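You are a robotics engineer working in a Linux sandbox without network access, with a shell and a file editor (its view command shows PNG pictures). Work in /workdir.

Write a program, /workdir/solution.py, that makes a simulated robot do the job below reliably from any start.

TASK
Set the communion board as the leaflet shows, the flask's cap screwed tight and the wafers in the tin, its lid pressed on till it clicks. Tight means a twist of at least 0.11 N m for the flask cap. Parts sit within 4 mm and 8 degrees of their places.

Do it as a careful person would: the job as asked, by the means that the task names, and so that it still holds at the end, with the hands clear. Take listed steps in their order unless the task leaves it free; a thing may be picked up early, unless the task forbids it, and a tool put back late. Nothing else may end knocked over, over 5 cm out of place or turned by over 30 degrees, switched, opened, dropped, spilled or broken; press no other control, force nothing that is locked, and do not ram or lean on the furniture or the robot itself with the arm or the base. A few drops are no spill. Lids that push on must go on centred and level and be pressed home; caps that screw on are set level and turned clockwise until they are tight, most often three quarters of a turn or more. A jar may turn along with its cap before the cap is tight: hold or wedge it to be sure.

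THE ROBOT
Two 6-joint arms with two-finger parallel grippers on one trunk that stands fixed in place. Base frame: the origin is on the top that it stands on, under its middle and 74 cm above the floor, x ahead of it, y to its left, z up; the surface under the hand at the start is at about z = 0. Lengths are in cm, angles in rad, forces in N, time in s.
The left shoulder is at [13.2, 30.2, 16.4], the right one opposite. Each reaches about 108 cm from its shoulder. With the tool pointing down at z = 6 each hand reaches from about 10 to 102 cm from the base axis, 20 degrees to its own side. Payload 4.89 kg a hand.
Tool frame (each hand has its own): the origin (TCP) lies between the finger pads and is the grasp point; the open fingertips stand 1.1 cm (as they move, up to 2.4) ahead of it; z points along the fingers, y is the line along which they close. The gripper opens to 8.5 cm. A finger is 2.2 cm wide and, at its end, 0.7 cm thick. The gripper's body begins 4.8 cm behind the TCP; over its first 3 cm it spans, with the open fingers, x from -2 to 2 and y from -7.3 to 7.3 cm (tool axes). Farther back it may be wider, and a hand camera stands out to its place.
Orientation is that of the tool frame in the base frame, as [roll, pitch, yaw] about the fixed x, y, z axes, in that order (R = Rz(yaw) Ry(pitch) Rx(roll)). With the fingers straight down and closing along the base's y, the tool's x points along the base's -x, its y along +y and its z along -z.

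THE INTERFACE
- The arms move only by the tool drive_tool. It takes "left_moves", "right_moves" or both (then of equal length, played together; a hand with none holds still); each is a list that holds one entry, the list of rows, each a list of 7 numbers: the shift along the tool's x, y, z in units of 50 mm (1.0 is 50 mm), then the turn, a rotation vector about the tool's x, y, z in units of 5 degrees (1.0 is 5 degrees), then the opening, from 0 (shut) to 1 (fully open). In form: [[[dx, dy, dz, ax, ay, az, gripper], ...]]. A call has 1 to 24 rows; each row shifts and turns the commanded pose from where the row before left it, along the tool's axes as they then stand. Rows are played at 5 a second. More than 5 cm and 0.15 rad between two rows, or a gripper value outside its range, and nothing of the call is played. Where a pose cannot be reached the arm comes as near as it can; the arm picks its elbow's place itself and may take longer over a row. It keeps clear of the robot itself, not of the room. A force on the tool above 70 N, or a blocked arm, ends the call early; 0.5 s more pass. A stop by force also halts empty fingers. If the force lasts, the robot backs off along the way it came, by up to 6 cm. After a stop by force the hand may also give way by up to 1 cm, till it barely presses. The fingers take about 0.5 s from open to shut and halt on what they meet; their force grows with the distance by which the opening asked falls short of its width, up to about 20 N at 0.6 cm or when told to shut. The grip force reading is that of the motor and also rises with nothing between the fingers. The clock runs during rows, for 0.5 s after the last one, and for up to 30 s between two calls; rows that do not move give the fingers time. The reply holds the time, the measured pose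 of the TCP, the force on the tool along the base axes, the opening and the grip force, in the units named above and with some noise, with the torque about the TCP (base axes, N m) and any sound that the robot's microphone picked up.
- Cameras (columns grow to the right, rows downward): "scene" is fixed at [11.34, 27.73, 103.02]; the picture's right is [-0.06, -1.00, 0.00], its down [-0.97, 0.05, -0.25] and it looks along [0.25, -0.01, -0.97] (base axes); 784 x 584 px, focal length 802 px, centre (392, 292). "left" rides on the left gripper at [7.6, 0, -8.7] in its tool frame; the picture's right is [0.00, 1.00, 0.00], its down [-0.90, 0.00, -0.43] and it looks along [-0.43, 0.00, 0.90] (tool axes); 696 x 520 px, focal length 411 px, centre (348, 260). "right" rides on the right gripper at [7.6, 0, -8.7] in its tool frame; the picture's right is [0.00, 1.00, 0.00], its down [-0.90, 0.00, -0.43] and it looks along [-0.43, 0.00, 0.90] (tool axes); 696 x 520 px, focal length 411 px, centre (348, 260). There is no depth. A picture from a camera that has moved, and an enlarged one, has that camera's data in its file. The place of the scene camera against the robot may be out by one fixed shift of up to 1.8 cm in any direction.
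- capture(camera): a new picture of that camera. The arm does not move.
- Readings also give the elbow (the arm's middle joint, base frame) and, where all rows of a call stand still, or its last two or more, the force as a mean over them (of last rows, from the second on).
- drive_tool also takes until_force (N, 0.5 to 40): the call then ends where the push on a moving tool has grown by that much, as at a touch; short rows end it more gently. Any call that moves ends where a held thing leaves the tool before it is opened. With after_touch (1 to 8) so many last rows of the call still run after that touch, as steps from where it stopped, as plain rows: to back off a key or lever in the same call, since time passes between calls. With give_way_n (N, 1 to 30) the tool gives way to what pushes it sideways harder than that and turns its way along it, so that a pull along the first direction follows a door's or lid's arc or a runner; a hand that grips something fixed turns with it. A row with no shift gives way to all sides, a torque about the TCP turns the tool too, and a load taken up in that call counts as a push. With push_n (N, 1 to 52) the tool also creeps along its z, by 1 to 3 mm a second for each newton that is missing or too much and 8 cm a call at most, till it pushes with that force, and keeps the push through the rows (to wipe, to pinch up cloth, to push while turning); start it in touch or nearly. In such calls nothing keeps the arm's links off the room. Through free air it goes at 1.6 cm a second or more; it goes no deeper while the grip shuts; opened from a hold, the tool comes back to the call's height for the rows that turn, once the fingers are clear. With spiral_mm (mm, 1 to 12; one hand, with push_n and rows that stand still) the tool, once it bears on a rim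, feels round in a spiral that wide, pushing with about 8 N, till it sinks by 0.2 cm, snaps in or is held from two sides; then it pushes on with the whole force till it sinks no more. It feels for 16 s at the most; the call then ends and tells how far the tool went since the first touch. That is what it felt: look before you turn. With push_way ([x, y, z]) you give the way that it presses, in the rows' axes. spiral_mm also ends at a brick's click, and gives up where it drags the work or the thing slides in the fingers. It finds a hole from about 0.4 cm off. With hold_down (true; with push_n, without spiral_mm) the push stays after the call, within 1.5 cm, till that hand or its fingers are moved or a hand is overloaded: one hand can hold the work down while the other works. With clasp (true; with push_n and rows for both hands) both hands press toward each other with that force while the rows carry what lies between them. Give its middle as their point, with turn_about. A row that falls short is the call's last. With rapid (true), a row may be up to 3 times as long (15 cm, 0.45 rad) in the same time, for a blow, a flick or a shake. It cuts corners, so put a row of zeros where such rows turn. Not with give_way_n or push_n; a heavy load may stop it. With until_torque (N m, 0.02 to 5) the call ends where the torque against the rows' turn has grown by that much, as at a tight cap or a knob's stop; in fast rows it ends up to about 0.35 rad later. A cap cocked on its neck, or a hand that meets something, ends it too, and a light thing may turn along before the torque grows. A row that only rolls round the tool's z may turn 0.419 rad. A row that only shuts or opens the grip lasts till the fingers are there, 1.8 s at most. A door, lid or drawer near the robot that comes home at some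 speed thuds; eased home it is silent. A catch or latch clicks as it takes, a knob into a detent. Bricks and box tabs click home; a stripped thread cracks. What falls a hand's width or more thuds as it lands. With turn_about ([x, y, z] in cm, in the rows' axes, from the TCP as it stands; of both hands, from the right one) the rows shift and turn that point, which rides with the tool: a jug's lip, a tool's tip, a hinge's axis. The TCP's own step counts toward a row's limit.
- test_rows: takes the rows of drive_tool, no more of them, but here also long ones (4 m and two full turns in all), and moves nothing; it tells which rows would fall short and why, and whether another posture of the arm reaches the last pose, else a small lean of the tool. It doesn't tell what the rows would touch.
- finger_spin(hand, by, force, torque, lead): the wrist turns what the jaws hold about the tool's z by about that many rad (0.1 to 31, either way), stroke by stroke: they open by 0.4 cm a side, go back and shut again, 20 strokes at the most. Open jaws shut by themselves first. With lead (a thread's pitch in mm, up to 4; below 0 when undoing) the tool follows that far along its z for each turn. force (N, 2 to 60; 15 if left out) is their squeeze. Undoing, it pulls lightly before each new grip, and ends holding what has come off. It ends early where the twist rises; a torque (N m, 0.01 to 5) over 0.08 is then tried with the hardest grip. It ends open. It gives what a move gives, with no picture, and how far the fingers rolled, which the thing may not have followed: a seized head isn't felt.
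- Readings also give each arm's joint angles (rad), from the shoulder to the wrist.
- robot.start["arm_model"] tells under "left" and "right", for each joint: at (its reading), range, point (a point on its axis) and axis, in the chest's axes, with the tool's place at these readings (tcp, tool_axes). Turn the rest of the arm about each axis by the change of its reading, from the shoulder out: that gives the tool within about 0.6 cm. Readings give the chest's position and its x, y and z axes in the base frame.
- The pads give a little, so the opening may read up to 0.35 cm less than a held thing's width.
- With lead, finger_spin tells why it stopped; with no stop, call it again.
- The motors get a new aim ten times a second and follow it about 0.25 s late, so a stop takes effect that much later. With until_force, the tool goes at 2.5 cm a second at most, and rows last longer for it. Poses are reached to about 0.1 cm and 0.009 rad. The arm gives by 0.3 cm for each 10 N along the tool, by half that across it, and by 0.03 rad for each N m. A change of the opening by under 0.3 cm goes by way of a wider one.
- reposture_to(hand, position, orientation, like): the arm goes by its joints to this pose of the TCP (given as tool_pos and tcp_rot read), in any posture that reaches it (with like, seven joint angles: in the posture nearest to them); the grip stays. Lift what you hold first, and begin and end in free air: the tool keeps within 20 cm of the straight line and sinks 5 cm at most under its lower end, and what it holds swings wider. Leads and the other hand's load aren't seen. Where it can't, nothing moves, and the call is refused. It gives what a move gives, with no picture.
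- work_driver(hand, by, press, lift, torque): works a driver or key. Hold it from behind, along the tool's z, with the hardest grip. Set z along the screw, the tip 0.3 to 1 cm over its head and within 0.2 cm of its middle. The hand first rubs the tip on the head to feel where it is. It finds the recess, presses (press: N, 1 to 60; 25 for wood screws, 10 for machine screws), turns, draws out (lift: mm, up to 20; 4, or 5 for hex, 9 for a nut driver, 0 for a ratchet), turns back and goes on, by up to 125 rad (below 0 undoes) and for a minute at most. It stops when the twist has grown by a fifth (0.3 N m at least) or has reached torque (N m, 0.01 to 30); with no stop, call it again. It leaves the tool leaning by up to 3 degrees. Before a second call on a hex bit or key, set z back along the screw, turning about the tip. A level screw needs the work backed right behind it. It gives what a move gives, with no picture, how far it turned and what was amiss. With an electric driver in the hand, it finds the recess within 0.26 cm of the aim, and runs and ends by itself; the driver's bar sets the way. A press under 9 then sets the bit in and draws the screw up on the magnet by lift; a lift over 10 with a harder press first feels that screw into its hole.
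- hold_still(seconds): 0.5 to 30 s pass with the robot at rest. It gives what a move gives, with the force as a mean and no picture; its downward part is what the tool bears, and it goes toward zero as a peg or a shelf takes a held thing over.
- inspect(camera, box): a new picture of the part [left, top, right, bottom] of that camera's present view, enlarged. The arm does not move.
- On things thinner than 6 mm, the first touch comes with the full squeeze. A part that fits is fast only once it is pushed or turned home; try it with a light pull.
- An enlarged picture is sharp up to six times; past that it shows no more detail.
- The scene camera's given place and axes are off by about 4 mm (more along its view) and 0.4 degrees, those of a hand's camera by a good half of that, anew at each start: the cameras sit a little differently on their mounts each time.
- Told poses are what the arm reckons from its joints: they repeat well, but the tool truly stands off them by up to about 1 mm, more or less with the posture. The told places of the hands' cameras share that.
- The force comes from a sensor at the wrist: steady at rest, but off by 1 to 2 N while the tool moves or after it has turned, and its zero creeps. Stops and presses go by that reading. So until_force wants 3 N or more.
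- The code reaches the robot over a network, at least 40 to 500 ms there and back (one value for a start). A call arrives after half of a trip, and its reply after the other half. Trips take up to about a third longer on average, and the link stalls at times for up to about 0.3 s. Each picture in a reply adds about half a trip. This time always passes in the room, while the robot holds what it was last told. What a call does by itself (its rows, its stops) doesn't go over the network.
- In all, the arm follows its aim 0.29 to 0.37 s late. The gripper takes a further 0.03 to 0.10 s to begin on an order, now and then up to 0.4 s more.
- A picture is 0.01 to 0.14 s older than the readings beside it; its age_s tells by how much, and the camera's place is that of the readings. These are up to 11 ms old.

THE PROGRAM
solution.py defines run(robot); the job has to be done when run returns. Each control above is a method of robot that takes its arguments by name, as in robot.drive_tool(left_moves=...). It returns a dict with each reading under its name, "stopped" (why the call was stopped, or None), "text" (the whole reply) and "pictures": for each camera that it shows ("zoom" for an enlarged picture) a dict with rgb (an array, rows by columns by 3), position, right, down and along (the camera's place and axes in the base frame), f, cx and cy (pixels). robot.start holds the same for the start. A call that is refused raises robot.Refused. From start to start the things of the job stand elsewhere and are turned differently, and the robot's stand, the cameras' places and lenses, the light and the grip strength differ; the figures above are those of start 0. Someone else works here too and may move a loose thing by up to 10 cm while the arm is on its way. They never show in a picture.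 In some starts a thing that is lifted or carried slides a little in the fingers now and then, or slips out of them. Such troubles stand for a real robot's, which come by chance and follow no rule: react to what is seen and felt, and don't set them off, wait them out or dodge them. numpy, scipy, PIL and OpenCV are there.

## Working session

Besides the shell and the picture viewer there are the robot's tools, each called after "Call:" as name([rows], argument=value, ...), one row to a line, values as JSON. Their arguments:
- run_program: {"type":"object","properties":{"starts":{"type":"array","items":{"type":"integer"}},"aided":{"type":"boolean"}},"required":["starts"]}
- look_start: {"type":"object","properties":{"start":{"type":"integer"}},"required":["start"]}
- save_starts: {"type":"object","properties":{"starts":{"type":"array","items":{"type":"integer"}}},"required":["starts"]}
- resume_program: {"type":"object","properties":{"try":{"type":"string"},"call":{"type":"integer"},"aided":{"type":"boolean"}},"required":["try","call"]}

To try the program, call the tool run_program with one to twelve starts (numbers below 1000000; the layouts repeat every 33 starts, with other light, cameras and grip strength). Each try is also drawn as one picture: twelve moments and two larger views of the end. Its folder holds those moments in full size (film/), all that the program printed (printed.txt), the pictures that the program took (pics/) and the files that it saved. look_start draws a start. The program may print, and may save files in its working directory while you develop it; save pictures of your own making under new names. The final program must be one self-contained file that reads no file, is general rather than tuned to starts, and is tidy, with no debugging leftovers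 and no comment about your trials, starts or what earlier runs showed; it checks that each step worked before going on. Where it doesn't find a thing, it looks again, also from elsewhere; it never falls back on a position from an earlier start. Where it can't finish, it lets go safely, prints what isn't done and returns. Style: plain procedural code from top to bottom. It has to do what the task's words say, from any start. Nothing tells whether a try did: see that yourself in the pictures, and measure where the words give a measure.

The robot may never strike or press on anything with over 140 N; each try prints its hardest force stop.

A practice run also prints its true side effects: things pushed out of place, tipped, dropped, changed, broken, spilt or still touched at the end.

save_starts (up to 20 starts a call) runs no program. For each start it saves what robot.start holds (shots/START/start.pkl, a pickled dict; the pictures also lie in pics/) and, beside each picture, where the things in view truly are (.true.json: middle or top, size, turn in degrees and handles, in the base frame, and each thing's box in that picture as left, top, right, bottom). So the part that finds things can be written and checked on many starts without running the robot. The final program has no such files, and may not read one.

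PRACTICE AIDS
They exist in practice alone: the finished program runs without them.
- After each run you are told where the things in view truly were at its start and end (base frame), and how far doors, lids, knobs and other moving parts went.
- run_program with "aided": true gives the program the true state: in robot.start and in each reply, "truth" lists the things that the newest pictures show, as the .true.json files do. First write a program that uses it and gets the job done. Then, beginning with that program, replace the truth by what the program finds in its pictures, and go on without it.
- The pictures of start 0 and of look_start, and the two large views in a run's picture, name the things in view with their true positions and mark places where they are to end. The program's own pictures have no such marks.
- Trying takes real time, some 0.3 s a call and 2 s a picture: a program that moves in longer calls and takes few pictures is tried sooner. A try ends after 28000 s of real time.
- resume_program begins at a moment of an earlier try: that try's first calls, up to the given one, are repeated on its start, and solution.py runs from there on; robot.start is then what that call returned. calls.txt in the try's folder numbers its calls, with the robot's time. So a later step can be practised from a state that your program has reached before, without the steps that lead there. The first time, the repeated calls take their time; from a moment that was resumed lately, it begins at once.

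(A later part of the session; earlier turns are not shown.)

Call:
run_program(starts=[13,17,18,19,20,21,22,23], aided=true)

```text
start 13: the program ran to its end; ended at 752 s after 483 calls; force stops 0; side effects: none; picture: runs/029_start13/film.png
truly, at the start (base frame, cm): communion board middle [20.0, 18.3, 1.2], turned 71.0 degrees; communion cup middle [35.8, 23.1, 1.9], turned -97.0 degrees; communion cup middle [41.0, 11.7, 1.9], turned 94.0 degrees; communion cup middle [44.3, 18.3, 1.9], turned 90.0 degrees; communion cup middle [46.3, 2.6, 1.9], turned -46.0 degrees; bread tin middle [35.8, 39.0, 1.5], turned -90.0 degrees; wafer pack middle [34.5, 46.7, 1.7], turned 112.0 degrees; footed plate middle [45.3, 48.2, 1.7], turned 95.0 degrees; brass cross middle [34.6, 13.5, 5.3], turned 112.0 degrees; flask cap middle [42.9, 26.6, 0.8], turned 72.0 degrees; marker leaflet middle [62.1, -18.0, 13.3], turned -90.0 degrees; ink cartridge middle [41.5, -12.8, 5.0], turned -90.0 degrees; communion leaflet middle [61.9, 25.5, 13.3], turned -90.0 degrees; ink cartridge middle [41.5, -7.2, 5.0], turned -90.0 degrees; cartridge block middle [41.5, -10.0, 1.4], turned -90.0 degrees; bible stand leaflet middle [45.4, 81.0, 13.3], turned -90.0 degrees
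truly, at the end (base frame, cm): communion board middle [19.9, 18.3, 1.2], turned 70.0 degrees; communion cup middle [21.1, 9.0, 2.7], turned -86.0 degrees; communion cup middle [22.9, 14.3, 2.7], turned 77.0 degrees; communion cup middle [24.9, 19.5, 2.7], turned 144.0 degrees; communion cup middle [26.7, 24.7, 2.7], turned -14.0 degrees; juice flask middle [14.1, 10.6, 4.7], turned 21.0 degrees; bread tin middle [20.1, 27.5, 2.3], turned -81.0 degrees; footed plate middle [17.7, 20.7, 2.5], turned -12.0 degrees; brass cross middle [15.7, 15.3, 6.1], turned 70.0 degrees; flask cap middle [14.1, 10.6, 8.2], turned 138.0 degrees; tin lid middle [20.1, 27.6, 4.2], turned 36.0 degrees
Setback: the flask does not sit properly in the fingers.
Setback: the cup is not where it was.
The board is set.

start 17: the program ran to its end; ended at 920 s after 479 calls; force stops 0; side effects: none; picture: runs/029_start17/film.png
truly, at the start (base frame, cm): communion board middle [24.2, 17.2, 1.2], turned -105.0 degrees; communion cup middle [48.9, 22.8, 1.9], turned 12.0 degrees; communion cup middle [37.9, 16.8, 1.9], turned -89.0 degrees; communion cup middle [44.3, 3.7, 1.9], turned -4.0 degrees; communion cup middle [48.2, -6.1, 1.9], turned 123.0 degrees; juice flask middle [50.6, 50.4, 3.9], turned 178.0 degrees; bread tin middle [43.2, 45.2, 1.5], turned 155.0 degrees; wafer pack middle [44.7, 36.5, 1.7], turned -115.0 degrees; footed plate middle [42.0, 24.4, 1.7], turned 12.0 degrees; brass cross middle [43.9, 10.3, 5.3], turned 127.0 degrees; flask cap middle [7.6, 28.4, 0.8], turned -96.0 degrees; tin lid middle [32.2, 41.8, 0.9], turned -74.0 degrees; bible stand leaflet middle [45.4, 81.0, 13.3], turned -90.0 degrees; ink cartridge middle [41.5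, -7.2, 5.0], turned -90.0 degrees; ink cartridge middle [41.5, -12.8, 5.0], turned -90.0 degrees; cartridge block middle [41.5, -10.0, 1.4], turned -90.0 degrees
truly, at the end (base frame, cm): communion board middle [24.2, 17.2, 1.2], turned -105.0 degrees; communion cup middle [19.5, 15.6, 2.7], turned -123.0 degrees; communion cup middle [22.3, 26.4, 2.7], turned 167.0 degrees; communion cup middle [20.9, 20.9, 2.7], turned 87.0 degrees; communion cup middle [18.0, 10.3, 2.7], turned 26.0 degrees; juice flask middle [29.5, 25.3, 4.7], turned 94.0 degrees; bread tin middle [24.9, 7.9, 2.3], turned 110.0 degrees; footed plate middle [26.7, 14.9, 2.5], turned -19.0 degrees; brass cross middle [28.2, 20.5, 6.1], turned -105.0 degrees; flask cap middle [29.5, 25.3, 8.2], turned 65.0 degrees; tin lid middle [24.9, 7.9, 4.1], turned -152.0 degrees
Setback: the cup slipped out of the fingers.
Setback: the cup is not where it was.
Setback: the cup has shifted.
Setback: the fingers met something on the way down to the cup.
The board is set.

start 18: the program ran to its end; ended at 807 s after 502 calls; force stops 0; side effects: none; picture: runs/029_start18/film.png
truly, at the start (base frame, cm): communion board middle [26.2, 13.6, 1.2], turned 83.0 degrees; communion cup middle [40.9, 42.0, 1.9], turned -5.0 degrees; communion cup middle [47.9, 29.7, 1.9], turned 20.0 degrees; communion cup middle [41.6, 14.0, 1.9], turned -159.0 degrees; communion cup middle [38.1, 0.2, 1.9], turned -25.0 degrees; juice flask middle [37.2, 51.4, 3.9], turned 53.0 degrees; bread tin middle [26.0, 42.2, 1.5], turned -74.0 degrees; wafer pack middle [48.4, 7.5, 1.7], turned 90.0 degrees; footed plate middle [30.0, 33.8, 1.7], turned -93.0 degrees; brass cross middle [14.7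, 25.2, 5.3], turned -94.0 degrees; flask cap middle [20.6, 34.8, 0.8], turned -159.0 degrees; tin lid middle [45.8, 51.5, 0.9], turned -27.0 degrees; ink cartridge middle [41.5, -7.2, 5.0], turned -90.0 degrees; ink cartridge middle [41.5, -12.8, 5.0], turned -90.0 degrees; cartridge block middle [41.5, -10.0, 1.4], turned -90.0 degrees; filling stand middle [29.0, -9.0, 1.9], turned -90.0 degrees
truly, at the end (base frame, cm): communion board middle [26.2, 13.6, 1.2], turned 83.0 degrees; communion cup middle [30.6, 15.8, 2.7], turned 50.0 degrees; communion cup middle [30.1, 10.3, 2.7], turned -32.0 degrees; communion cup middle [29.3, 4.8, 2.7], turned -136.0 degrees; communion cup middle [31.3, 21.4, 2.7], turned -48.0 degrees; juice flask middle [22.1, 4.8, 4.7], turned -134.0 degrees; bread tin middle [24.2, 22.6, 2.3], turned -34.0 degrees; footed plate middle [23.4, 15.6, 2.5], turned -115.0 degrees; brass cross middle [22.7, 9.7, 6.1], turned 83.0 degrees; flask cap middle [22.1, 4.8, 8.2], turned 78.0 degrees; tin lid middle [24.2, 22.6, 4.1], turned 87.0 degrees
Setback: there is no way to set the flask down.
The board is set.

start 19: the program ran to its end; ended at 763 s after 488 calls; force stops 0; side effects: none; picture: runs/029_start19/film.png
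truly, at the start (base frame, cm): communion board middle [24.9, 10.1, 1.2], turned 153.0 degrees; communion cup middle [48.3, 43.6, 1.9], turned -151.0 degrees; communion cup middle [45.4, 12.2, 1.9], turned -132.0 degrees; communion cup middle [43.0, -5.1, 1.9], turned 162.0 degrees; communion cup middle [47.2, 18.2, 1.9], turned 161.0 degrees; juice flask middle [30.3, 29.2, 3.9], turned -27.0 degrees; bread tin middle [31.4, 36.8, 1.5], turned 52.0 degrees; wafer pack middle [23.8, 39.6, 1.7], turned -178.0 degrees; footed plate middle [40.3, 35.7, 1.7], turned 80.0 degrees; brass cross middle [43.3, 25.2, 5.3], turned 90.0 degrees; flask cap middle [41.3, 48.0, 0.8], turned 59.0 degrees; tin lid middle [13.1, 27.9, 0.9], turned 166.0 degrees; ink cartridge middle [41.5, -12.2, 5.0], turned -90.0 degrees; communion leaflet middle [61.9, 20.5, 13.3], turned -90.0 degrees; marker leaflet middle [61.9, -23.0, 13.3], turned -90.0 degrees; ink cartridge middle [41.5, -17.8, 5.0], turned -90.0 degrees
truly, at the end (base frame, cm): communion board middle [25.0, 10.1, 1.2], turned 153.0 degrees; communion cup middle [24.4, 15.2, 2.7], turned 165.0 degrees; communion cup middle [34.3, 9.9, 2.7], turned -145.0 degrees; communion cup middle [29.5, 12.6, 2.7], turned -164.0 degrees; communion cup middle [19.4, 17.6, 2.7], turned -3.0 degrees; juice flask middle [31.8, 3.2, 4.7], turned 139.0 degrees; footed plate middle [22.2, 8.2, 2.5], turned 39.0 degrees; brass cross middle [27.3, 5.5, 6.1], turned 152.0 degrees; flask cap middle [31.8, 3.2, 8.2], turned 171.0 degrees; tin lid middle [15.8, 11.5, 4.1], turned -136.0 degrees
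Setback: the cup slipped out of the fingers.
The board is set.

start 20: the program ran to its end; ended at 744 s after 431 calls; force stops 0; side effects: none; picture: runs/029_start20/film.png
truly, at the start (base frame, cm): communion board middle [30.0, 14.5, 1.2], turned -90.0 degrees; communion cup middle [40.7, 4.7, 1.9], turned -31.0 degrees; communion cup middle [16.2, 17.0, 1.9], turned -162.0 degrees; communion cup middle [48.5, 6.7, 1.9], turned -58.0 degrees; communion cup middle [41.5, 12.7, 1.9], turned 139.0 degrees; juice flask middle [14.2, 25.5, 3.9], turned 55.0 degrees; bread tin middle [48.0, 22.9, 1.5], turned -92.0 degrees; wafer pack middle [44.7, 35.6, 1.7], turned 71.0 degrees; footed plate middle [36.4, 48.4, 1.7], turned -169.0 degrees; brass cross middle [47.4, 0.6, 5.3], turned 180.0 degrees; flask cap middle [41.0, 19.5, 0.8], turned 50.0 degrees; tin lid middle [19.2, 38.9, 0.9], turned -144.0 degrees; communion leaflet middle [61.9, 25.5, 13.3], turned -90.0 degrees; ink cartridge middle [41.5, -7.2, 5.0], turned -90.0 degrees; ink cartridge middle [41.5, -12.8, 5.0], turned -90.0 degrees; marker leaflet middle [61.9, -18.0, 13.3], turned -90.0 degrees
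truly, at the end (base frame, cm): communion board middle [30.0, 14.5, 1.2], turned -90.0 degrees; communion cup middle [25.8, 11.8, 2.7], turned -151.0 degrees; communion cup middle [25.7, 22.9, 2.7], turned -102.0 degrees; communion cup middle [25.8, 6.1, 2.7], turned -117.0 degrees; communion cup middle [25.7, 17.2, 2.7], turned 74.0 degrees; juice flask middle [33.0, 23.7, 4.7], turned -71.0 degrees; bread tin middle [33.0, 5.7, 2.3], turned -167.0 degrees; footed plate middle [33.0, 12.8, 2.5], turned 96.0 degrees; brass cross middle [33.0, 18.7, 6.1], turned -89.0 degrees; flask cap middle [33.0, 23.7, 8.2], turned 47.0 degrees; tin lid middle [33.0, 5.7, 4.1], turned 94.0 degrees
Setback: the plate is not where it was.
The board is set.

start 21: the program ran to its end; ended at 685 s after 442 calls; force stops 0; side effects: none; picture: runs/029_start21/film.png
truly, at the start (base frame, cm): communion board middle [26.3, 16.8, 1.2], turned -96.0 degrees; communion cup middle [31.3, 50.6, 1.9], turned -31.0 degrees; communion cup middle [46.9, 2.8, 1.9], turned -68.0 degrees; communion cup middle [39.0, 6.0, 1.9], turned -83.0 degrees; communion cup middle [39.7, 18.8, 1.9], turned 43.0 degrees; juice flask middle [26.4, 40.3, 3.9], turned 85.0 degrees; bread tin middle [37.9, 51.8, 1.5], turned -87.0 degrees; wafer pack middle [44.1, 26.6, 1.7], turned 177.0 degrees; footed plate middle [42.7, 43.7, 1.7], turned -158.0 degrees; brass cross middle [18.7, 38.2, 5.3], turned -174.0 degrees; flask cap middle [47.2, 35.4, 0.8], turned 23.0 degrees; tin lid middle [33.4, 37.8, 0.9], turned -103.0 degrees; ink cartridge middle [41.5, -7.2, 5.0], turned -90.0 degrees; ink cartridge middle [41.5, -12.8, 5.0], turned -90.0 degrees; cartridge block middle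 [41.5, -10.0, 1.4], turned -90.0 degrees; marker leaflet middle [61.9, -18.0, 13.3], turned -90.0 degrees
truly, at the end (base frame, cm): communion board middle [26.4, 16.8, 1.2], turned -96.0 degrees; communion cup middle [21.4, 8.9, 2.7], turned -157.0 degrees; communion cup middle [21.9, 14.5, 2.7], turned 156.0 degrees; communion cup middle [23.2, 25.6, 2.7], turned 76.0 degrees; communion cup middle [22.5, 19.9, 2.7], turned 52.0 degrees; juice flask middle [30.4, 25.6, 4.7], turned 126.0 degrees; bread tin middle [28.5, 7.8, 2.3], turned -62.0 degrees; footed plate middle [29.2, 14.9, 2.5], turned 153.0 degrees; brass cross middle [29.8, 20.6, 6.1], turned 84.0 degrees; flask cap middle [30.4, 25.6, 8.2], turned 32.0 degrees; tin lid middle [28.5, 7.8, 4.1], turned -172.0 degrees
The board is set.

start 22: the program ran to its end; ended at 1013 s after 498 calls; force stops 0; side effects: none; picture: runs/029_start22/film.png
truly, at the start (base frame, cm): communion board middle [31.5, 15.0, 1.2], turned -89.0 degrees; communion cup middle [37.0, -0.9, 1.9], turned -177.0 degrees; communion cup middle [44.9, 13.0, 1.9], turned 172.0 degrees; communion cup middle [48.5, 29.6, 1.9], turned -6.0 degrees; communion cup middle [44.7, 7.3, 1.9], turned 53.0 degrees; juice flask middle [44.5, 22.0, 3.9], turned -85.0 degrees; bread tin middle [17.4, 29.3, 1.5], turned 112.0 degrees; wafer pack middle [36.8, 48.3, 1.7], turned -134.0 degrees; footed plate middle [40.8, 36.6, 1.7], turned 6.0 degrees; flask cap middle [16.9, 18.1, 0.8], turned -38.0 degrees; tin lid middle [30.1, 33.4, 0.9], turned -73.0 degrees; ink cartridge middle [41.5, -7.2, 5.0], turned -90.0 degrees; communion leaflet middle [61.9, 25.5, 13.3], turned -90.0 degrees; ink cartridge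 middle [41.5, -12.8, 5.0], turned -90.0 degrees; cartridge block middle [41.5, -10.0, 1.4], turned -90.0 degrees; bible stand leaflet middle [45.4, 81.0, 13.3], turned -90.0 degrees
truly, at the end (base frame, cm): communion board middle [31.5, 15.0, 1.2], turned -89.0 degrees; communion cup middle [27.4, 6.6, 2.7], turned 169.0 degrees; communion cup middle [27.3, 17.7, 2.7], turned -23.0 degrees; communion cup middle [27.4, 12.2, 2.7], turned -121.0 degrees; communion cup middle [27.1, 23.3, 2.7], turned 112.0 degrees; juice flask middle [34.4, 24.3, 4.7], turned -41.0 degrees; bread tin middle [34.7, 6.4, 2.3], turned -97.0 degrees; footed plate middle [34.5, 13.5, 2.5], turned -24.0 degrees; flask cap middle [34.4, 24.3, 8.2], turned -162.0 degrees; tin lid middle [34.7, 6.4, 4.1], turned -100.0 degrees
Setback: the wafers is not where it was.
Setback: no hand can get at the cross.
Setback: no hand can get at the cross.
Setback: no hand can get at the cross.
Setback: no hand can get at the cross.
Setback: no hand can get at the cross.
Setback: no hand can get at the cross.
Setback: no hand can get at the cross.
Not done: cross.

start 23: the program ran to its end; ended at 1458 s after 824 calls; force stops 0; side effects: none; picture: runs/029_start23/film.png
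truly, at the start (base frame, cm): communion board middle [30.2, 15.0, 1.2], turned -87.0 degrees; communion cup middle [41.6, 24.4, 1.9], turned 172.0 degrees; communion cup middle [42.8, -0.5, 1.9], turned -80.0 degrees; communion cup middle [7.3, 19.8, 1.9], turned -171.0 degrees; communion cup middle [43.5, 5.8, 1.9], turned 108.0 degrees; bread tin middle [29.0, 33.6, 1.5], turned -38.0 degrees; wafer pack middle [47.0, 12.6, 1.7], turned -143.0 degrees; brass cross middle [41.6, 18.8, 5.3], turned -41.0 degrees; flask cap middle [42.6, 32.6, 0.8], turned 92.0 degrees; ink cartridge middle [41.5, -7.2, 5.0], turned -90.0 degrees; ink cartridge middle [41.5, -12.8, 5.0], turned -90.0 degrees; cartridge block middle [41.5, -10.0, 1.4], turned -90.0 degrees; filling stand middle [29.0, -9.0, 1.9], turned -90.0 degrees; bible stand leaflet middle [45.3, 81.0, 13.3], turned -90.0 degrees; communion leaflet middle [61.9, 25.5, 13.3], turned -90.0 degrees; marker tip middle [39.0, -22.0, 2.8], turned 90.0 degrees
truly, at the end (base frame, cm): communion board middle [30.2, 15.0, 1.2], turned -87.0 degrees; communion cup middle [25.6, 23.2, 2.7], turned 145.0 degrees; communion cup middle [26.1, 12.0, 2.7], turned -106.0 degrees; communion cup middle [26.4, 6.4, 2.7], turned -167.0 degrees; communion cup middle [25.9, 17.5, 2.7], turned 126.0 degrees; bread tin middle [33.6, 6.3, 2.3], turned 79.0 degrees; footed plate middle [33.2, 13.6, 2.5], turned -21.0 degrees; brass cross middle [32.9, 19.4, 6.1], turned 93.0 degrees; flask cap middle [42.6, 32.6, 0.8], turned 92.0 degrees; tin lid middle [33.6, 6.3, 4.1], turned 33.0 degrees
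Setback: not found: flask.
Setback: not found: flask.
Setback: not found: flask.
Setback: not found: flask.
Setback: not found: flask.
Setback: not found: flask.
Setback: not found: flask.
Setback: not found: flask.
Not done: flask, cap.
```

```bash
cd /workdir && ls && ls runs | tail -20 && cat runs/029_start22/printed.txt | head -30 && cat runs/029_start23/printed.txt | head
```

```text
build.sh
dev
pics
runs
shots
solution.py
src
start0
tmp
025_start7
025_start8
026_start6
027_start6
028_start11
028_start12
028_start13
028_start14
028_start15
028_start16
028_start3
028_start8
029_start13
029_start17
029_start18
029_start19
029_start20
029_start21
029_start22
029_start23
Setback: the wafers is not where it was.
Setback: no hand can get at the cross.
Setback: no hand can get at the cross.
Setback: no hand can get at the cross.
Setback: no hand can get at the cross.
Setback: no hand can get at the cross.
Setback: no hand can get at the cross.
Setback: no hand can get at the cross.
Not done: cross.
Setback: not found: flask.
Setback: not found: flask.
Setback: not found: flask.
Setback: not found: flask.
Setback: not found: flask.
Setback: not found: flask.
Setback: not found: flask.
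Setback: not found: flask.
Not done: flask, cap.
```

```bash
cd /workdir && cat src/1_head.py src/2_arm.py
```

```text
"""Set the communion board in the leaflet's order: flask, cap, tin, wafers, lid, cross, plate, cups.

Lengths are in cm and angles in rad.  A pose is [x, y, z, yaw, tilt]: the frame is turned by yaw
about the vertical and then leans by tilt about its own y axis, so that y stays level.  A part's
frame sits under its foot with z along its axis.  A hand's frame sits at the TCP with z pointing
back up the fingers and y along the line on which they close.  All that is known about the work
cell is kept in one dict, `cell`.
"""
from contextlib import suppress
from functools import lru_cache
from itertools import product

import cv2
import numpy as np
from scipy import ndimage
from scipy.spatial.transform import Rotation

# ---------------------------------------------------------------- the robot

SIDE = {"left": 1, "right": -1}
OTHER = {"left": "right", "right": "left"}
UP = np.array([0.0, 0.0, 1.0])
TOOL_TO_HAND = np.diag([-1.0, 1.0, -1.0])
UPPER_ARM, FOREARM, WRIST_OFFSET, WRIST_LINK, TOOL_LENGTH = 42.5, 39.2, 13.4, 10.0, 24.2
WIDE_OPEN = 8.5
ROLL_LIMIT, HEADING_LIMIT = 2.95, 2.94
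# The headings at which an idle arm may wait, each with what it costs in room for the other.
PARKS = {"left": [(2.88, 0.0), (2.3, 0.8), (0.2, 2.5)], "right": [(0.0, 0.0)]}
SELF_MARGIN, CRUISE = 3.0, 16
WORK_AREA = (np.array([-10.0, -22.0]), np.array([72.0, 80.0]))
CLUTTER_TOP = 28
# The trunk as capsules: one end, other end, radius.
TRUNK = [((0, 0, 0), (0, 0, 12), 3.5), ((-8, 0, 16), (3, 0, 16), 1.5), ((0, 0, 17), (-16, 0, 70), 1.5),
         ((-18, 0, 72), (-10, 0, 76), 8.0)]

# Hand poses from which the camera looks the table over; then further ones, with the hand and the other arm's heading.
OVERVIEW = [(50, 0, 32, 1.57, 0), (30, -4, 32, 1.57, 0), (16, 8, 32, 1.57, 0), (28, 20, 32, 1.57, 0),
            (30, 33, 31, 2.0, -0.15), (40, 30, 31, 3.14, 0), (48, 26, 31, 1.57, -0.15)]
LOOKOUTS = [("right", (28, 26, 31, 1.9, 0), 2.88), ("right", (30, 35, 31, 2.3, -0.15), 2.88),
            ("right", (34, 42, 28, 2.6, -0.2), 2.88), ("right", (16, 18, 31, 1.57, 0), 2.88),
            ("right", (34, 30, 24, 2.0, -0.3), 0.2), ("right", (30, 38, 24, 2.3, -0.3), 0.2),
            ("left", (36, 52, 32, 0, 0), 0), ("left", (54, 50, 32, 0, 0), 0), ("left", (36, 46, 32, -2.2, 0), 0),
            ("left", (38, 34, 32, -2.6, 0), 0), ("left", (30, 58, 32, -1.6, 0), 0),
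            ("right", (22, 14, 31, 3.14, 0), 2.88), ("right", (36, -8, 32, -1.57, 0), 2.88)]

# ---------------------------------------------------------------- the kit

BOARD_TOP, RECESS_FLOOR, CHAMFER = 2.4, 0.8, 0.12
# Round recesses in the board's frame: u, v, radius at the top.  The cross has a square one: u, v, half sizes.
CUP_PLACES = [(-8.4, -4.2), (-2.8, -4.2), (2.8, -4.2), (8.4, -4.2)]
ROUND_RECESSES = [(-9.2, 3.0, 1.97), (1.6, 3.0, 1.77), (8.8, 3.0, 2.47)] + [(u, v, 1.52) for u, v in CUP_PLACES]
SQUARE_RECESS = (-4.2, 3.0, 1.36, 1.05)

# cones: bottom, top, radius at each.  boxes: bottom, top, half sizes.  rings: lines on the surface, radius and height.
KIT = {
    "board": {"colour": "wood", "match": 0.5, "boxes": [(0, BOARD_TOP, 12.5, 6.75)]},
    "flask": {"colour": "red", "match": 0.3,
              "cones": [(0, 5.1, 1.78, 1.78), (5.1, 6.6, 1.78, 0.95), (6.6, 7.8, 0.95, 0.95)], "rings": [(0.6, 7.8)]},
    "cap": {"colour": "gold", "match": 0.6, "cones": [(0, 1.6, 1.35, 1.29)]},
    "tin": {"colour": "silver", "match": 0.45,
            "cones": [(0, 2.05, 2.27, 2.27), (2.05, 2.45, 2.55, 2.55), (2.45, 3.0, 2.3, 2.3)], "rings": [(2.0, 3.0)]},
    "wafers": {"colour": "cream", "match": 0.4, "cones": [(0, 3.3, 1.7, 1.7)]},
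    "lid": {"colour": "gold", "match": 0.5, "cones": [(0, 1.8, 2.62, 2.54)]},
    "plate": {"colour": "silver", "match": 0.55,
              "cones": [(0, 2.4, 1.6, 1.6), (2.4, 3.3, 2.9, 2.9)], "rings": [(2.7, 3.3)]},
    "cross": {"colour": "gold", "match": 0.4,
              "boxes": [(0, 2.0, 1.2, 0.9), (7.2, 8.2, 2.2, 0.3), (2.0, 10.5, 0.5, 0.3)]},
    # The cross with its frame a quarter turn round, which can tilt till it lies on its face.
    "flat cross": {"colour": "gold", "match": 0.4,
                   "boxes": [(0, 2.0, 0.9, 1.2), (7.2, 8.2, 0.3, 2.2), (2.0, 10.5, 0.3, 0.5)]},
    "cup": {"colour": "silver", "match": 0.33, "cones": [(0, 3.8, 1.2, 1.6)], "rings": [(1.5, 3.8)]},
}
# How each part is gripped: its width there, the height of the contact, and how far behind the fingertips that may lie.
GRIP = {"flask": (3.55, 4.2, 1.8), "cap": (2.69, 1.4, 1.1), "tin": (5.11, 2.3, 1.2), "wafers": (3.4, 3.1, 1.3),
        "lid": (5.23, 1.6, 1.3), "plate": (5.8, 3.1, 1.3), "cross": (0.6, 7.7, 1.9), "flat cross": (4.4, 7.7, 0.5),
        "cup": (3.17, 3.75, 1.5)}
# The opening asked for a part that would crack under the full squeeze.
GENTLE_GAP = {"wafers": 3.1}
GRIP_ROOM, RELEASE_ROOM, LONGEST_FALL, HOVER = 1.6, 0.9, 0.5, 1.0
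# How unlikely it is that a held part has moved along the pads, across them or down, or has swung: as it is gripped,
# after it has been carried, after it has bumped on a rim, and when it no longer looks as it did.
GRIPPED, CARRIED, BUMPED, UPSET = (0.05, 0.3, 5, 5), (0.2, 0.6, 0.09, 1.5), (0.1, 0.6, 1, 0.4), (0.15, 1.5, 0.05, 0.15)
DETOUR, TRIES = 6.0, 7
# The leaflet's steps: the part, its place on the board, the height of its foot there and of the rim it goes past.
STEPS = [("flask", (-9.2, 3.0), RECESS_FLOOR, BOARD_TOP), ("cap", (-9.2, 3.0), 7.4, 8.6),
         ("tin", (8.8, 3.0), RECESS_FLOOR, BOARD_TOP), ("wafers", (8.8, 3.0), 1.25, 3.8), ("lid", (8.8, 3.0), 3.3, 3.8),
         ("plate", (1.6, 3.0), RECESS_FLOOR, BOARD_TOP), ("cross", (-4.2, 3.0), RECESS_FLOOR, BOARD_TOP),
         *[("cup", place, RECESS_FLOOR, BOARD_TOP) for place in CUP_PLACES]]
COVERS = ("cap", "lid")
THREAD_LENGTH, THREAD_PITCH, TIGHT = 0.6, 0.25, 0.18
# The tilt of each part when it has fallen over.
LYING = {"flask": 1.571, "cap": 1.571, "tin": 1.45, "wafers": 1.571, "lid": 1.571, "plate": 1.075, "cross": 1.433,
         "flat cross": 1.641, "cup": 1.466}

# Each colour is a stretch in (log red/green, log blue/green), taken against the table top's, and a width.
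COLOURS = {
    "table": ((-0.06, 0.09), (0.035, -0.06), 0.04),
    "silver": ((0.03, 0.16), (0.13, 0.0), 0.06),
    "cream": ((0.16, -0.08), (0.21, -0.17), 0.045),
    "wood": ((0.33, 0.02), (0.6, -0.32), 0.1),
    "red": ((0.28, 0.07), (1.3, 0.45), 0.13),
    "gold": ((0.12, -0.3), (0.5, -1.8), 0.15),
}


class Setback(Exception):
    """A step did not work out; it may be tried again."""


# ---------------------------------------------------------------- geometry

def wrap(angle):
    return (angle + np.pi) % (2 * np.pi) - np.pi


def axes_of(pose):
    """The rotation matrix of a pose, or of each of many."""
    pose = np.asarray(pose, float)
    c, s, ct, st = np.cos(pose[..., 3]), np.sin(pose[..., 3]), np.cos(pose[..., 4]), np.sin(pose[..., 4])
    columns = [[c * ct, s * ct, -st], [-s, c, 0 * c], [c * st, s * st, ct]]
    return np.stack([np.stack(column, -1) for column in columns], -1)


def placed(pose, points):
    """Points of a frame in base coordinates, for one pose or for many."""
    pose = np.asarray(pose, float)
    return np.asarray(points, float) @ np.swapaxes(axes_of(pose), -1, -2) + pose[..., None, :3]


def raised(pose, by):
    return np.asarray(pose, float) + [0, 0, by, 0, 0]


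def beads(start, end, radius, count):
    """A capsule as a row of balls [x, y, z, radius]."""
    centres = np.linspace(*np.broadcast_arrays(start, end), count, axis=-2)
    return np.concatenate([centres, np.full(centres.shape[:-1] + (1,), radius)], -1)


def ball_gap(one, two):
    """The least distance between two sets of balls."""
    apart = np.linalg.norm(one[..., :, None, :3] - two[..., None, :, :3], axis=-1)
    return (apart - one[..., :, None, 3] - two[..., None, :, 3]).min(axis=(-1, -2))


# ---------------------------------------------------------------- model of the arms

def tip_ahead(gap):
    """How far the fingertips stand ahead of the TCP; they swing forward as they close."""
    return 2.45 - 5.715 * (1 - np.sqrt(1 - (gap / 11.43 - 0.087) ** 2))


def hand_balls(gap):
    """The gripper and its camera as balls in the hand's frame."""
    tip, half = -tip_ahead(gap), gap / 2
    links = [(0.75, half + 0.32, tip + along, 0.4) for along in (0.37, 1.3, 2.3, 3.3)]
    links += [(0.0, half + 0.32, tip + 0.37, 0.4), (0.5, half + 0.7, tip + 2.3, 0.7),
              (0.7, half + 1.3, tip + 4.0, 0.8), (0.7, half + 2.4, tip + 5.2, 0.8),
              (0.7, 4.0 + 0.3 * gap, 5.0 + 0.2 * gap, 0.9), (0.7, 5.5 + 0.1 * gap, 7.3 + 0.2 * gap, 0.9),
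              (1.2, half + 1.0, tip + 4.9, 0.8), (1.2, half / 2 + 1.3, tip + 7.2, 0.8)]
    fingers = [(a * x, b * y, z, r) for x, y, z, r in links for a in (-1, 1) for b in (-1, 1)]
    body = [(0, -1.5, 6.8, 2.0), (0, 1.5, 6.8, 2.0), (0, 0, 10.8, 4.0), (0, 0, 14.0, 4.0),
            (-8.0, 0, 9.7, 2.1), (-5.0, 0, 10.6, 1.4)]
    return np.array(fingers + body)


def carried(poses, balls):
    """Balls of a frame in base coordinates, for each pose."""
    centres = placed(poses, balls[:, :3])
    return np.concatenate([centres, np.broadcast_to(balls[:, 3:], centres.shape[:-1] + (1,))], -1)


def posture(cell, hand, poses):
    """Solve the arm, elbow up, for many poses: its main angles and its links as balls."""
    side, base = SIDE[hand], cell["base"][hand]
    axes = axes_of(poses)
    back = axes[:, :, 2]
    wrist = poses[:, :3] + TOOL_LENGTH * back
    span = np.hypot(*(wrist - base)[:, :2].T)
    heading = np.arctan2(wrist[:, 1] - base[1], wrist[:, 0] - base[0])
    heading = wrap(heading + side * np.arcsin(WRIST_OFFSET / np.maximum(span, WRIST_OFFSET)))
    ahead = np.stack([np.cos(heading), np.sin(heading), 0 * heading], -1)
    aside = side * np.cross(ahead, UP)
    link = side * np.cross(back, aside)
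    bend = np.linalg.norm(link, axis=1)
    link /= np.maximum(bend, 1e-6)[:, None]
    knuckle = wrist - WRIST_LINK * link
    out, high = ((knuckle - base) * ahead).sum(1), knuckle[:, 2] - base[2]
    fold = np.arccos(np.clip((out ** 2 + high ** 2 - UPPER_ARM ** 2 - FOREARM ** 2) / (2 * UPPER_ARM * FOREARM), -1, 1))
    lift = np.arctan2(out, high) - np.arctan2(FOREARM * np.sin(fold), UPPER_ARM + FOREARM * np.cos(fold))
    roll = np.arctan2((np.cross(link, axes[:, :, 0]) * back).sum(1), (link * axes[:, :, 0]).sum(1))
    elbow = base + UPPER_ARM * (np.sin(lift)[:, None] * ahead + np.cos(lift)[:, None] * UP)
    foot = base + 0 * ahead
    return {
        "ok": ((span > WRIST_OFFSET + 4) & (fold > 0.42) & (fold < 2.76) & (bend > 0.35)
               & (abs(roll) < ROLL_LIMIT) & (abs(heading) < HEADING_LIMIT)),
        "heading": heading, "roll": roll,
        "column": np.concatenate([beads(foot - 15 * UP, foot - 10.5 * UP, 7.2, 3),
                                  beads(foot - 7 * UP, foot + 2 * UP, 6.2, 4)], 1),
        "shoulder": beads(base + 3.8 * aside, base + 15.8 * aside, 6.0, 5),
        "upper": np.concatenate([beads(base + 13.8 * aside, elbow + 13.8 * aside, 5.0, 9),
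                                 beads(elbow + 2.7 * aside, elbow + 14.7 * aside, 5.5, 3)], 1),
        "fore": beads(elbow + 0.7 * aside, knuckle - 12.7 * aside, 3.8, 9),
        "wrist": np.concatenate([beads(knuckle - 14.7 * aside, knuckle - 4 * aside, 4.0, 4),
                                 beads(knuckle - link, wrist + link, 4.0, 4),
                                 beads(wrist + 2 * back, wrist - 7 * back, 4.0, 3)], 1),
    }


def links_of(arm, *names):
    return np.concatenate([arm[name] for name in names], 1)


def unwound(cell, hand, poses):
    """The same poses, each yaw taken on the turn that lies within the wrist's travel."""
    poses = np.array(poses, float, ndmin=2)
    arm = posture(cell, hand, poses)
    middle = arm["heading"] + arm["roll"]
    poses[:, 3] = middle + wrap(poses[:, 3] - middle)
    return poses


def self_clearance(cell, hand, poses, gap, other_pose):
    """For each pose, how far the arm keeps from the rest of the robot; negative if out of reach."""
    arm = posture(cell, hand, poses)
    gripper = carried(poses, hand_balls(gap) + [0, 0, 0, 0.4])
    other = posture(cell, OTHER[hand], other_pose[None])
    fixed = np.concatenate([links_of(other, "column", "shoulder", "upper", "fore", "wrist")[0],
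                            carried(other_pose, np.array([[0, 0, 3, 6.0], [-2, 0, 10, 8.0]])),
                            *[beads(a, b, r, int(np.linalg.norm(np.subtract(a, b)) / 4) + 2) for a, b, r in TRUNK]])
    outer = np.concatenate([arm["wrist"], gripper], 1)
    room = np.minimum.reduce([ball_gap(outer, links_of(arm, "column", "shoulder", "upper")),
                              ball_gap(gripper, arm["fore"]),
                              ball_gap(np.concatenate([outer, links_of(arm, "upper", "fore")], 1), fixed)])
    return np.where(arm["ok"], room, -9.0)


def park_pose(cell, hand, heading):
    """The hand held high above everything, the arm facing this way."""
    pose = [*cell["base"][hand][:2], 0, heading, 0]
    return np.array([*placed(pose, [[33, -SIDE[hand] * WRIST_OFFSET, 64]])[0], heading, 0])


# ---------------------------------------------------------------- driving the arms

def hand_frame(cell, hand):
    reading = cell["reading"]
    axes = Rotation.from_euler("xyz", reading[hand + "_tcp_rot"]).as_matrix() @ TOOL_TO_HAND
    return np.array(reading[hand + "_tool_pos"], float), axes


def hand_pose(cell, hand):
    position, axes = hand_frame(cell, hand)
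    yaw, tilt = np.arctan2(-axes[0, 1], axes[1, 1]), np.arctan2(-axes[2, 0], axes[2, 2])
    joints = cell["reading"][hand + "_joint angles"]
    middle = SIDE[hand] * (joints[-1] - joints[0])
    return np.array([*position, middle + wrap(yaw - middle), tilt])


def heading_of(cell, hand):
    return -SIDE[hand] * cell["reading"][hand + "_joint angles"][0]


def finger_gap(cell, hand):
    return cell["reading"][hand + "_finger_gap"]


def is_holding(cell, hand):
    """Whether something keeps the fingers from closing as far as they were told to."""
    return finger_gap(cell, hand) > max(cell["gap"][hand] + 0.13, 0.3)


def steps_to(start, goal, step=4.0, turn=0.135):
    """Evenly spaced poses from start (left out) to goal."""
    change = np.asarray(goal, float) - start
    count = int(np.ceil(max(np.linalg.norm(change[:3]) / step, np.linalg.norm(change[3:]) / turn, 1)))
    return list(np.linspace(start, goal, count + 1)[1:])


def rows_through(cell, hand, poses):
    """Rows that take the hand from where it is measured to be through these poses."""
    position, axes = hand_frame(cell, hand)
    axes, rows = axes @ TOOL_TO_HAND, []
    for pose in poses:
        goal = axes_of(pose) @ TOOL_TO_HAND
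        shift, turn = axes.T @ (pose[:3] - position), Rotation.from_matrix(axes.T @ goal).as_rotvec(degrees=True)
        count = 1 if rows else int(np.linalg.norm(turn) / 8.5) + 1
        rows += [np.append(shift, turn) / 5 / count] * count
        position, axes = pose[:3], goal
    return rows


def moves_for(cell, hand, rows):
    opening = min(1.0, cell["gap"][hand] / WIDE_OPEN)
    return {hand + "_moves": [[[float(value) for value in (*row, opening)] for row in rows]]}


def play(cell, hand, rows=(), rest=0, **options):
    """Play rows and then some that stand still.  Returns why the motion was stopped, or None."""
    rows = list(rows) + [[0] * 6] * rest
    for first in range(0, len(rows), 24):
        try:
            reply = cell["robot"].drive_tool(**moves_for(cell, hand, rows[first:first + 24]), **options)
        except cell["robot"].Refused as refusal:
            raise Setback(f"a move was refused ({refusal})") from None
        cell["reading"] = reply
        cell["heard"] += str(reply.get("heard") or "")
        if reply["stopped"]:
            return reply["stopped"]
        if "out of reach" in reply["text"]:
            raise Setback(f"the {hand} arm fell short of a pose")
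    return None


def move(cell, hand, goal, step=4.0, rest=1, **options):
    """Go straight to a pose."""
    return play(cell, hand, rows_through(cell, hand, steps_to(hand_pose(cell, hand), goal, step)), rest, **options)


def move_exactly(cell, hand, goal):
    """Go straight to a pose nearby and take out what the joints' slack leaves over."""
    for _ in range(3):
        position, axes = hand_frame(cell, hand)
        if np.linalg.norm(position - goal[:3]) < 0.035 and np.abs(axes - axes_of(goal)).max() < 0.004:
            return
        if move(cell, hand, goal, step=2.0):
            raise Setback("a short move was stopped")


def set_gap(cell, hand, gap):
    cell["gap"][hand] = min(gap, WIDE_OPEN)
    play(cell, hand, rest=3)


def robot_agrees(cell, hand, poses):
    """Ask the robot whether it can go through these poses."""
    picks = np.unique(np.linspace(len(poses) - 1, 0, 22).round().astype(int))
    rows = rows_through(cell, hand, [poses[index] for index in picks])
    try:
        return "fall short" not in cell["robot"].test_rows(**moves_for(cell, hand, rows))["text"]
    except cell["robot"].Refused:
        return False
```

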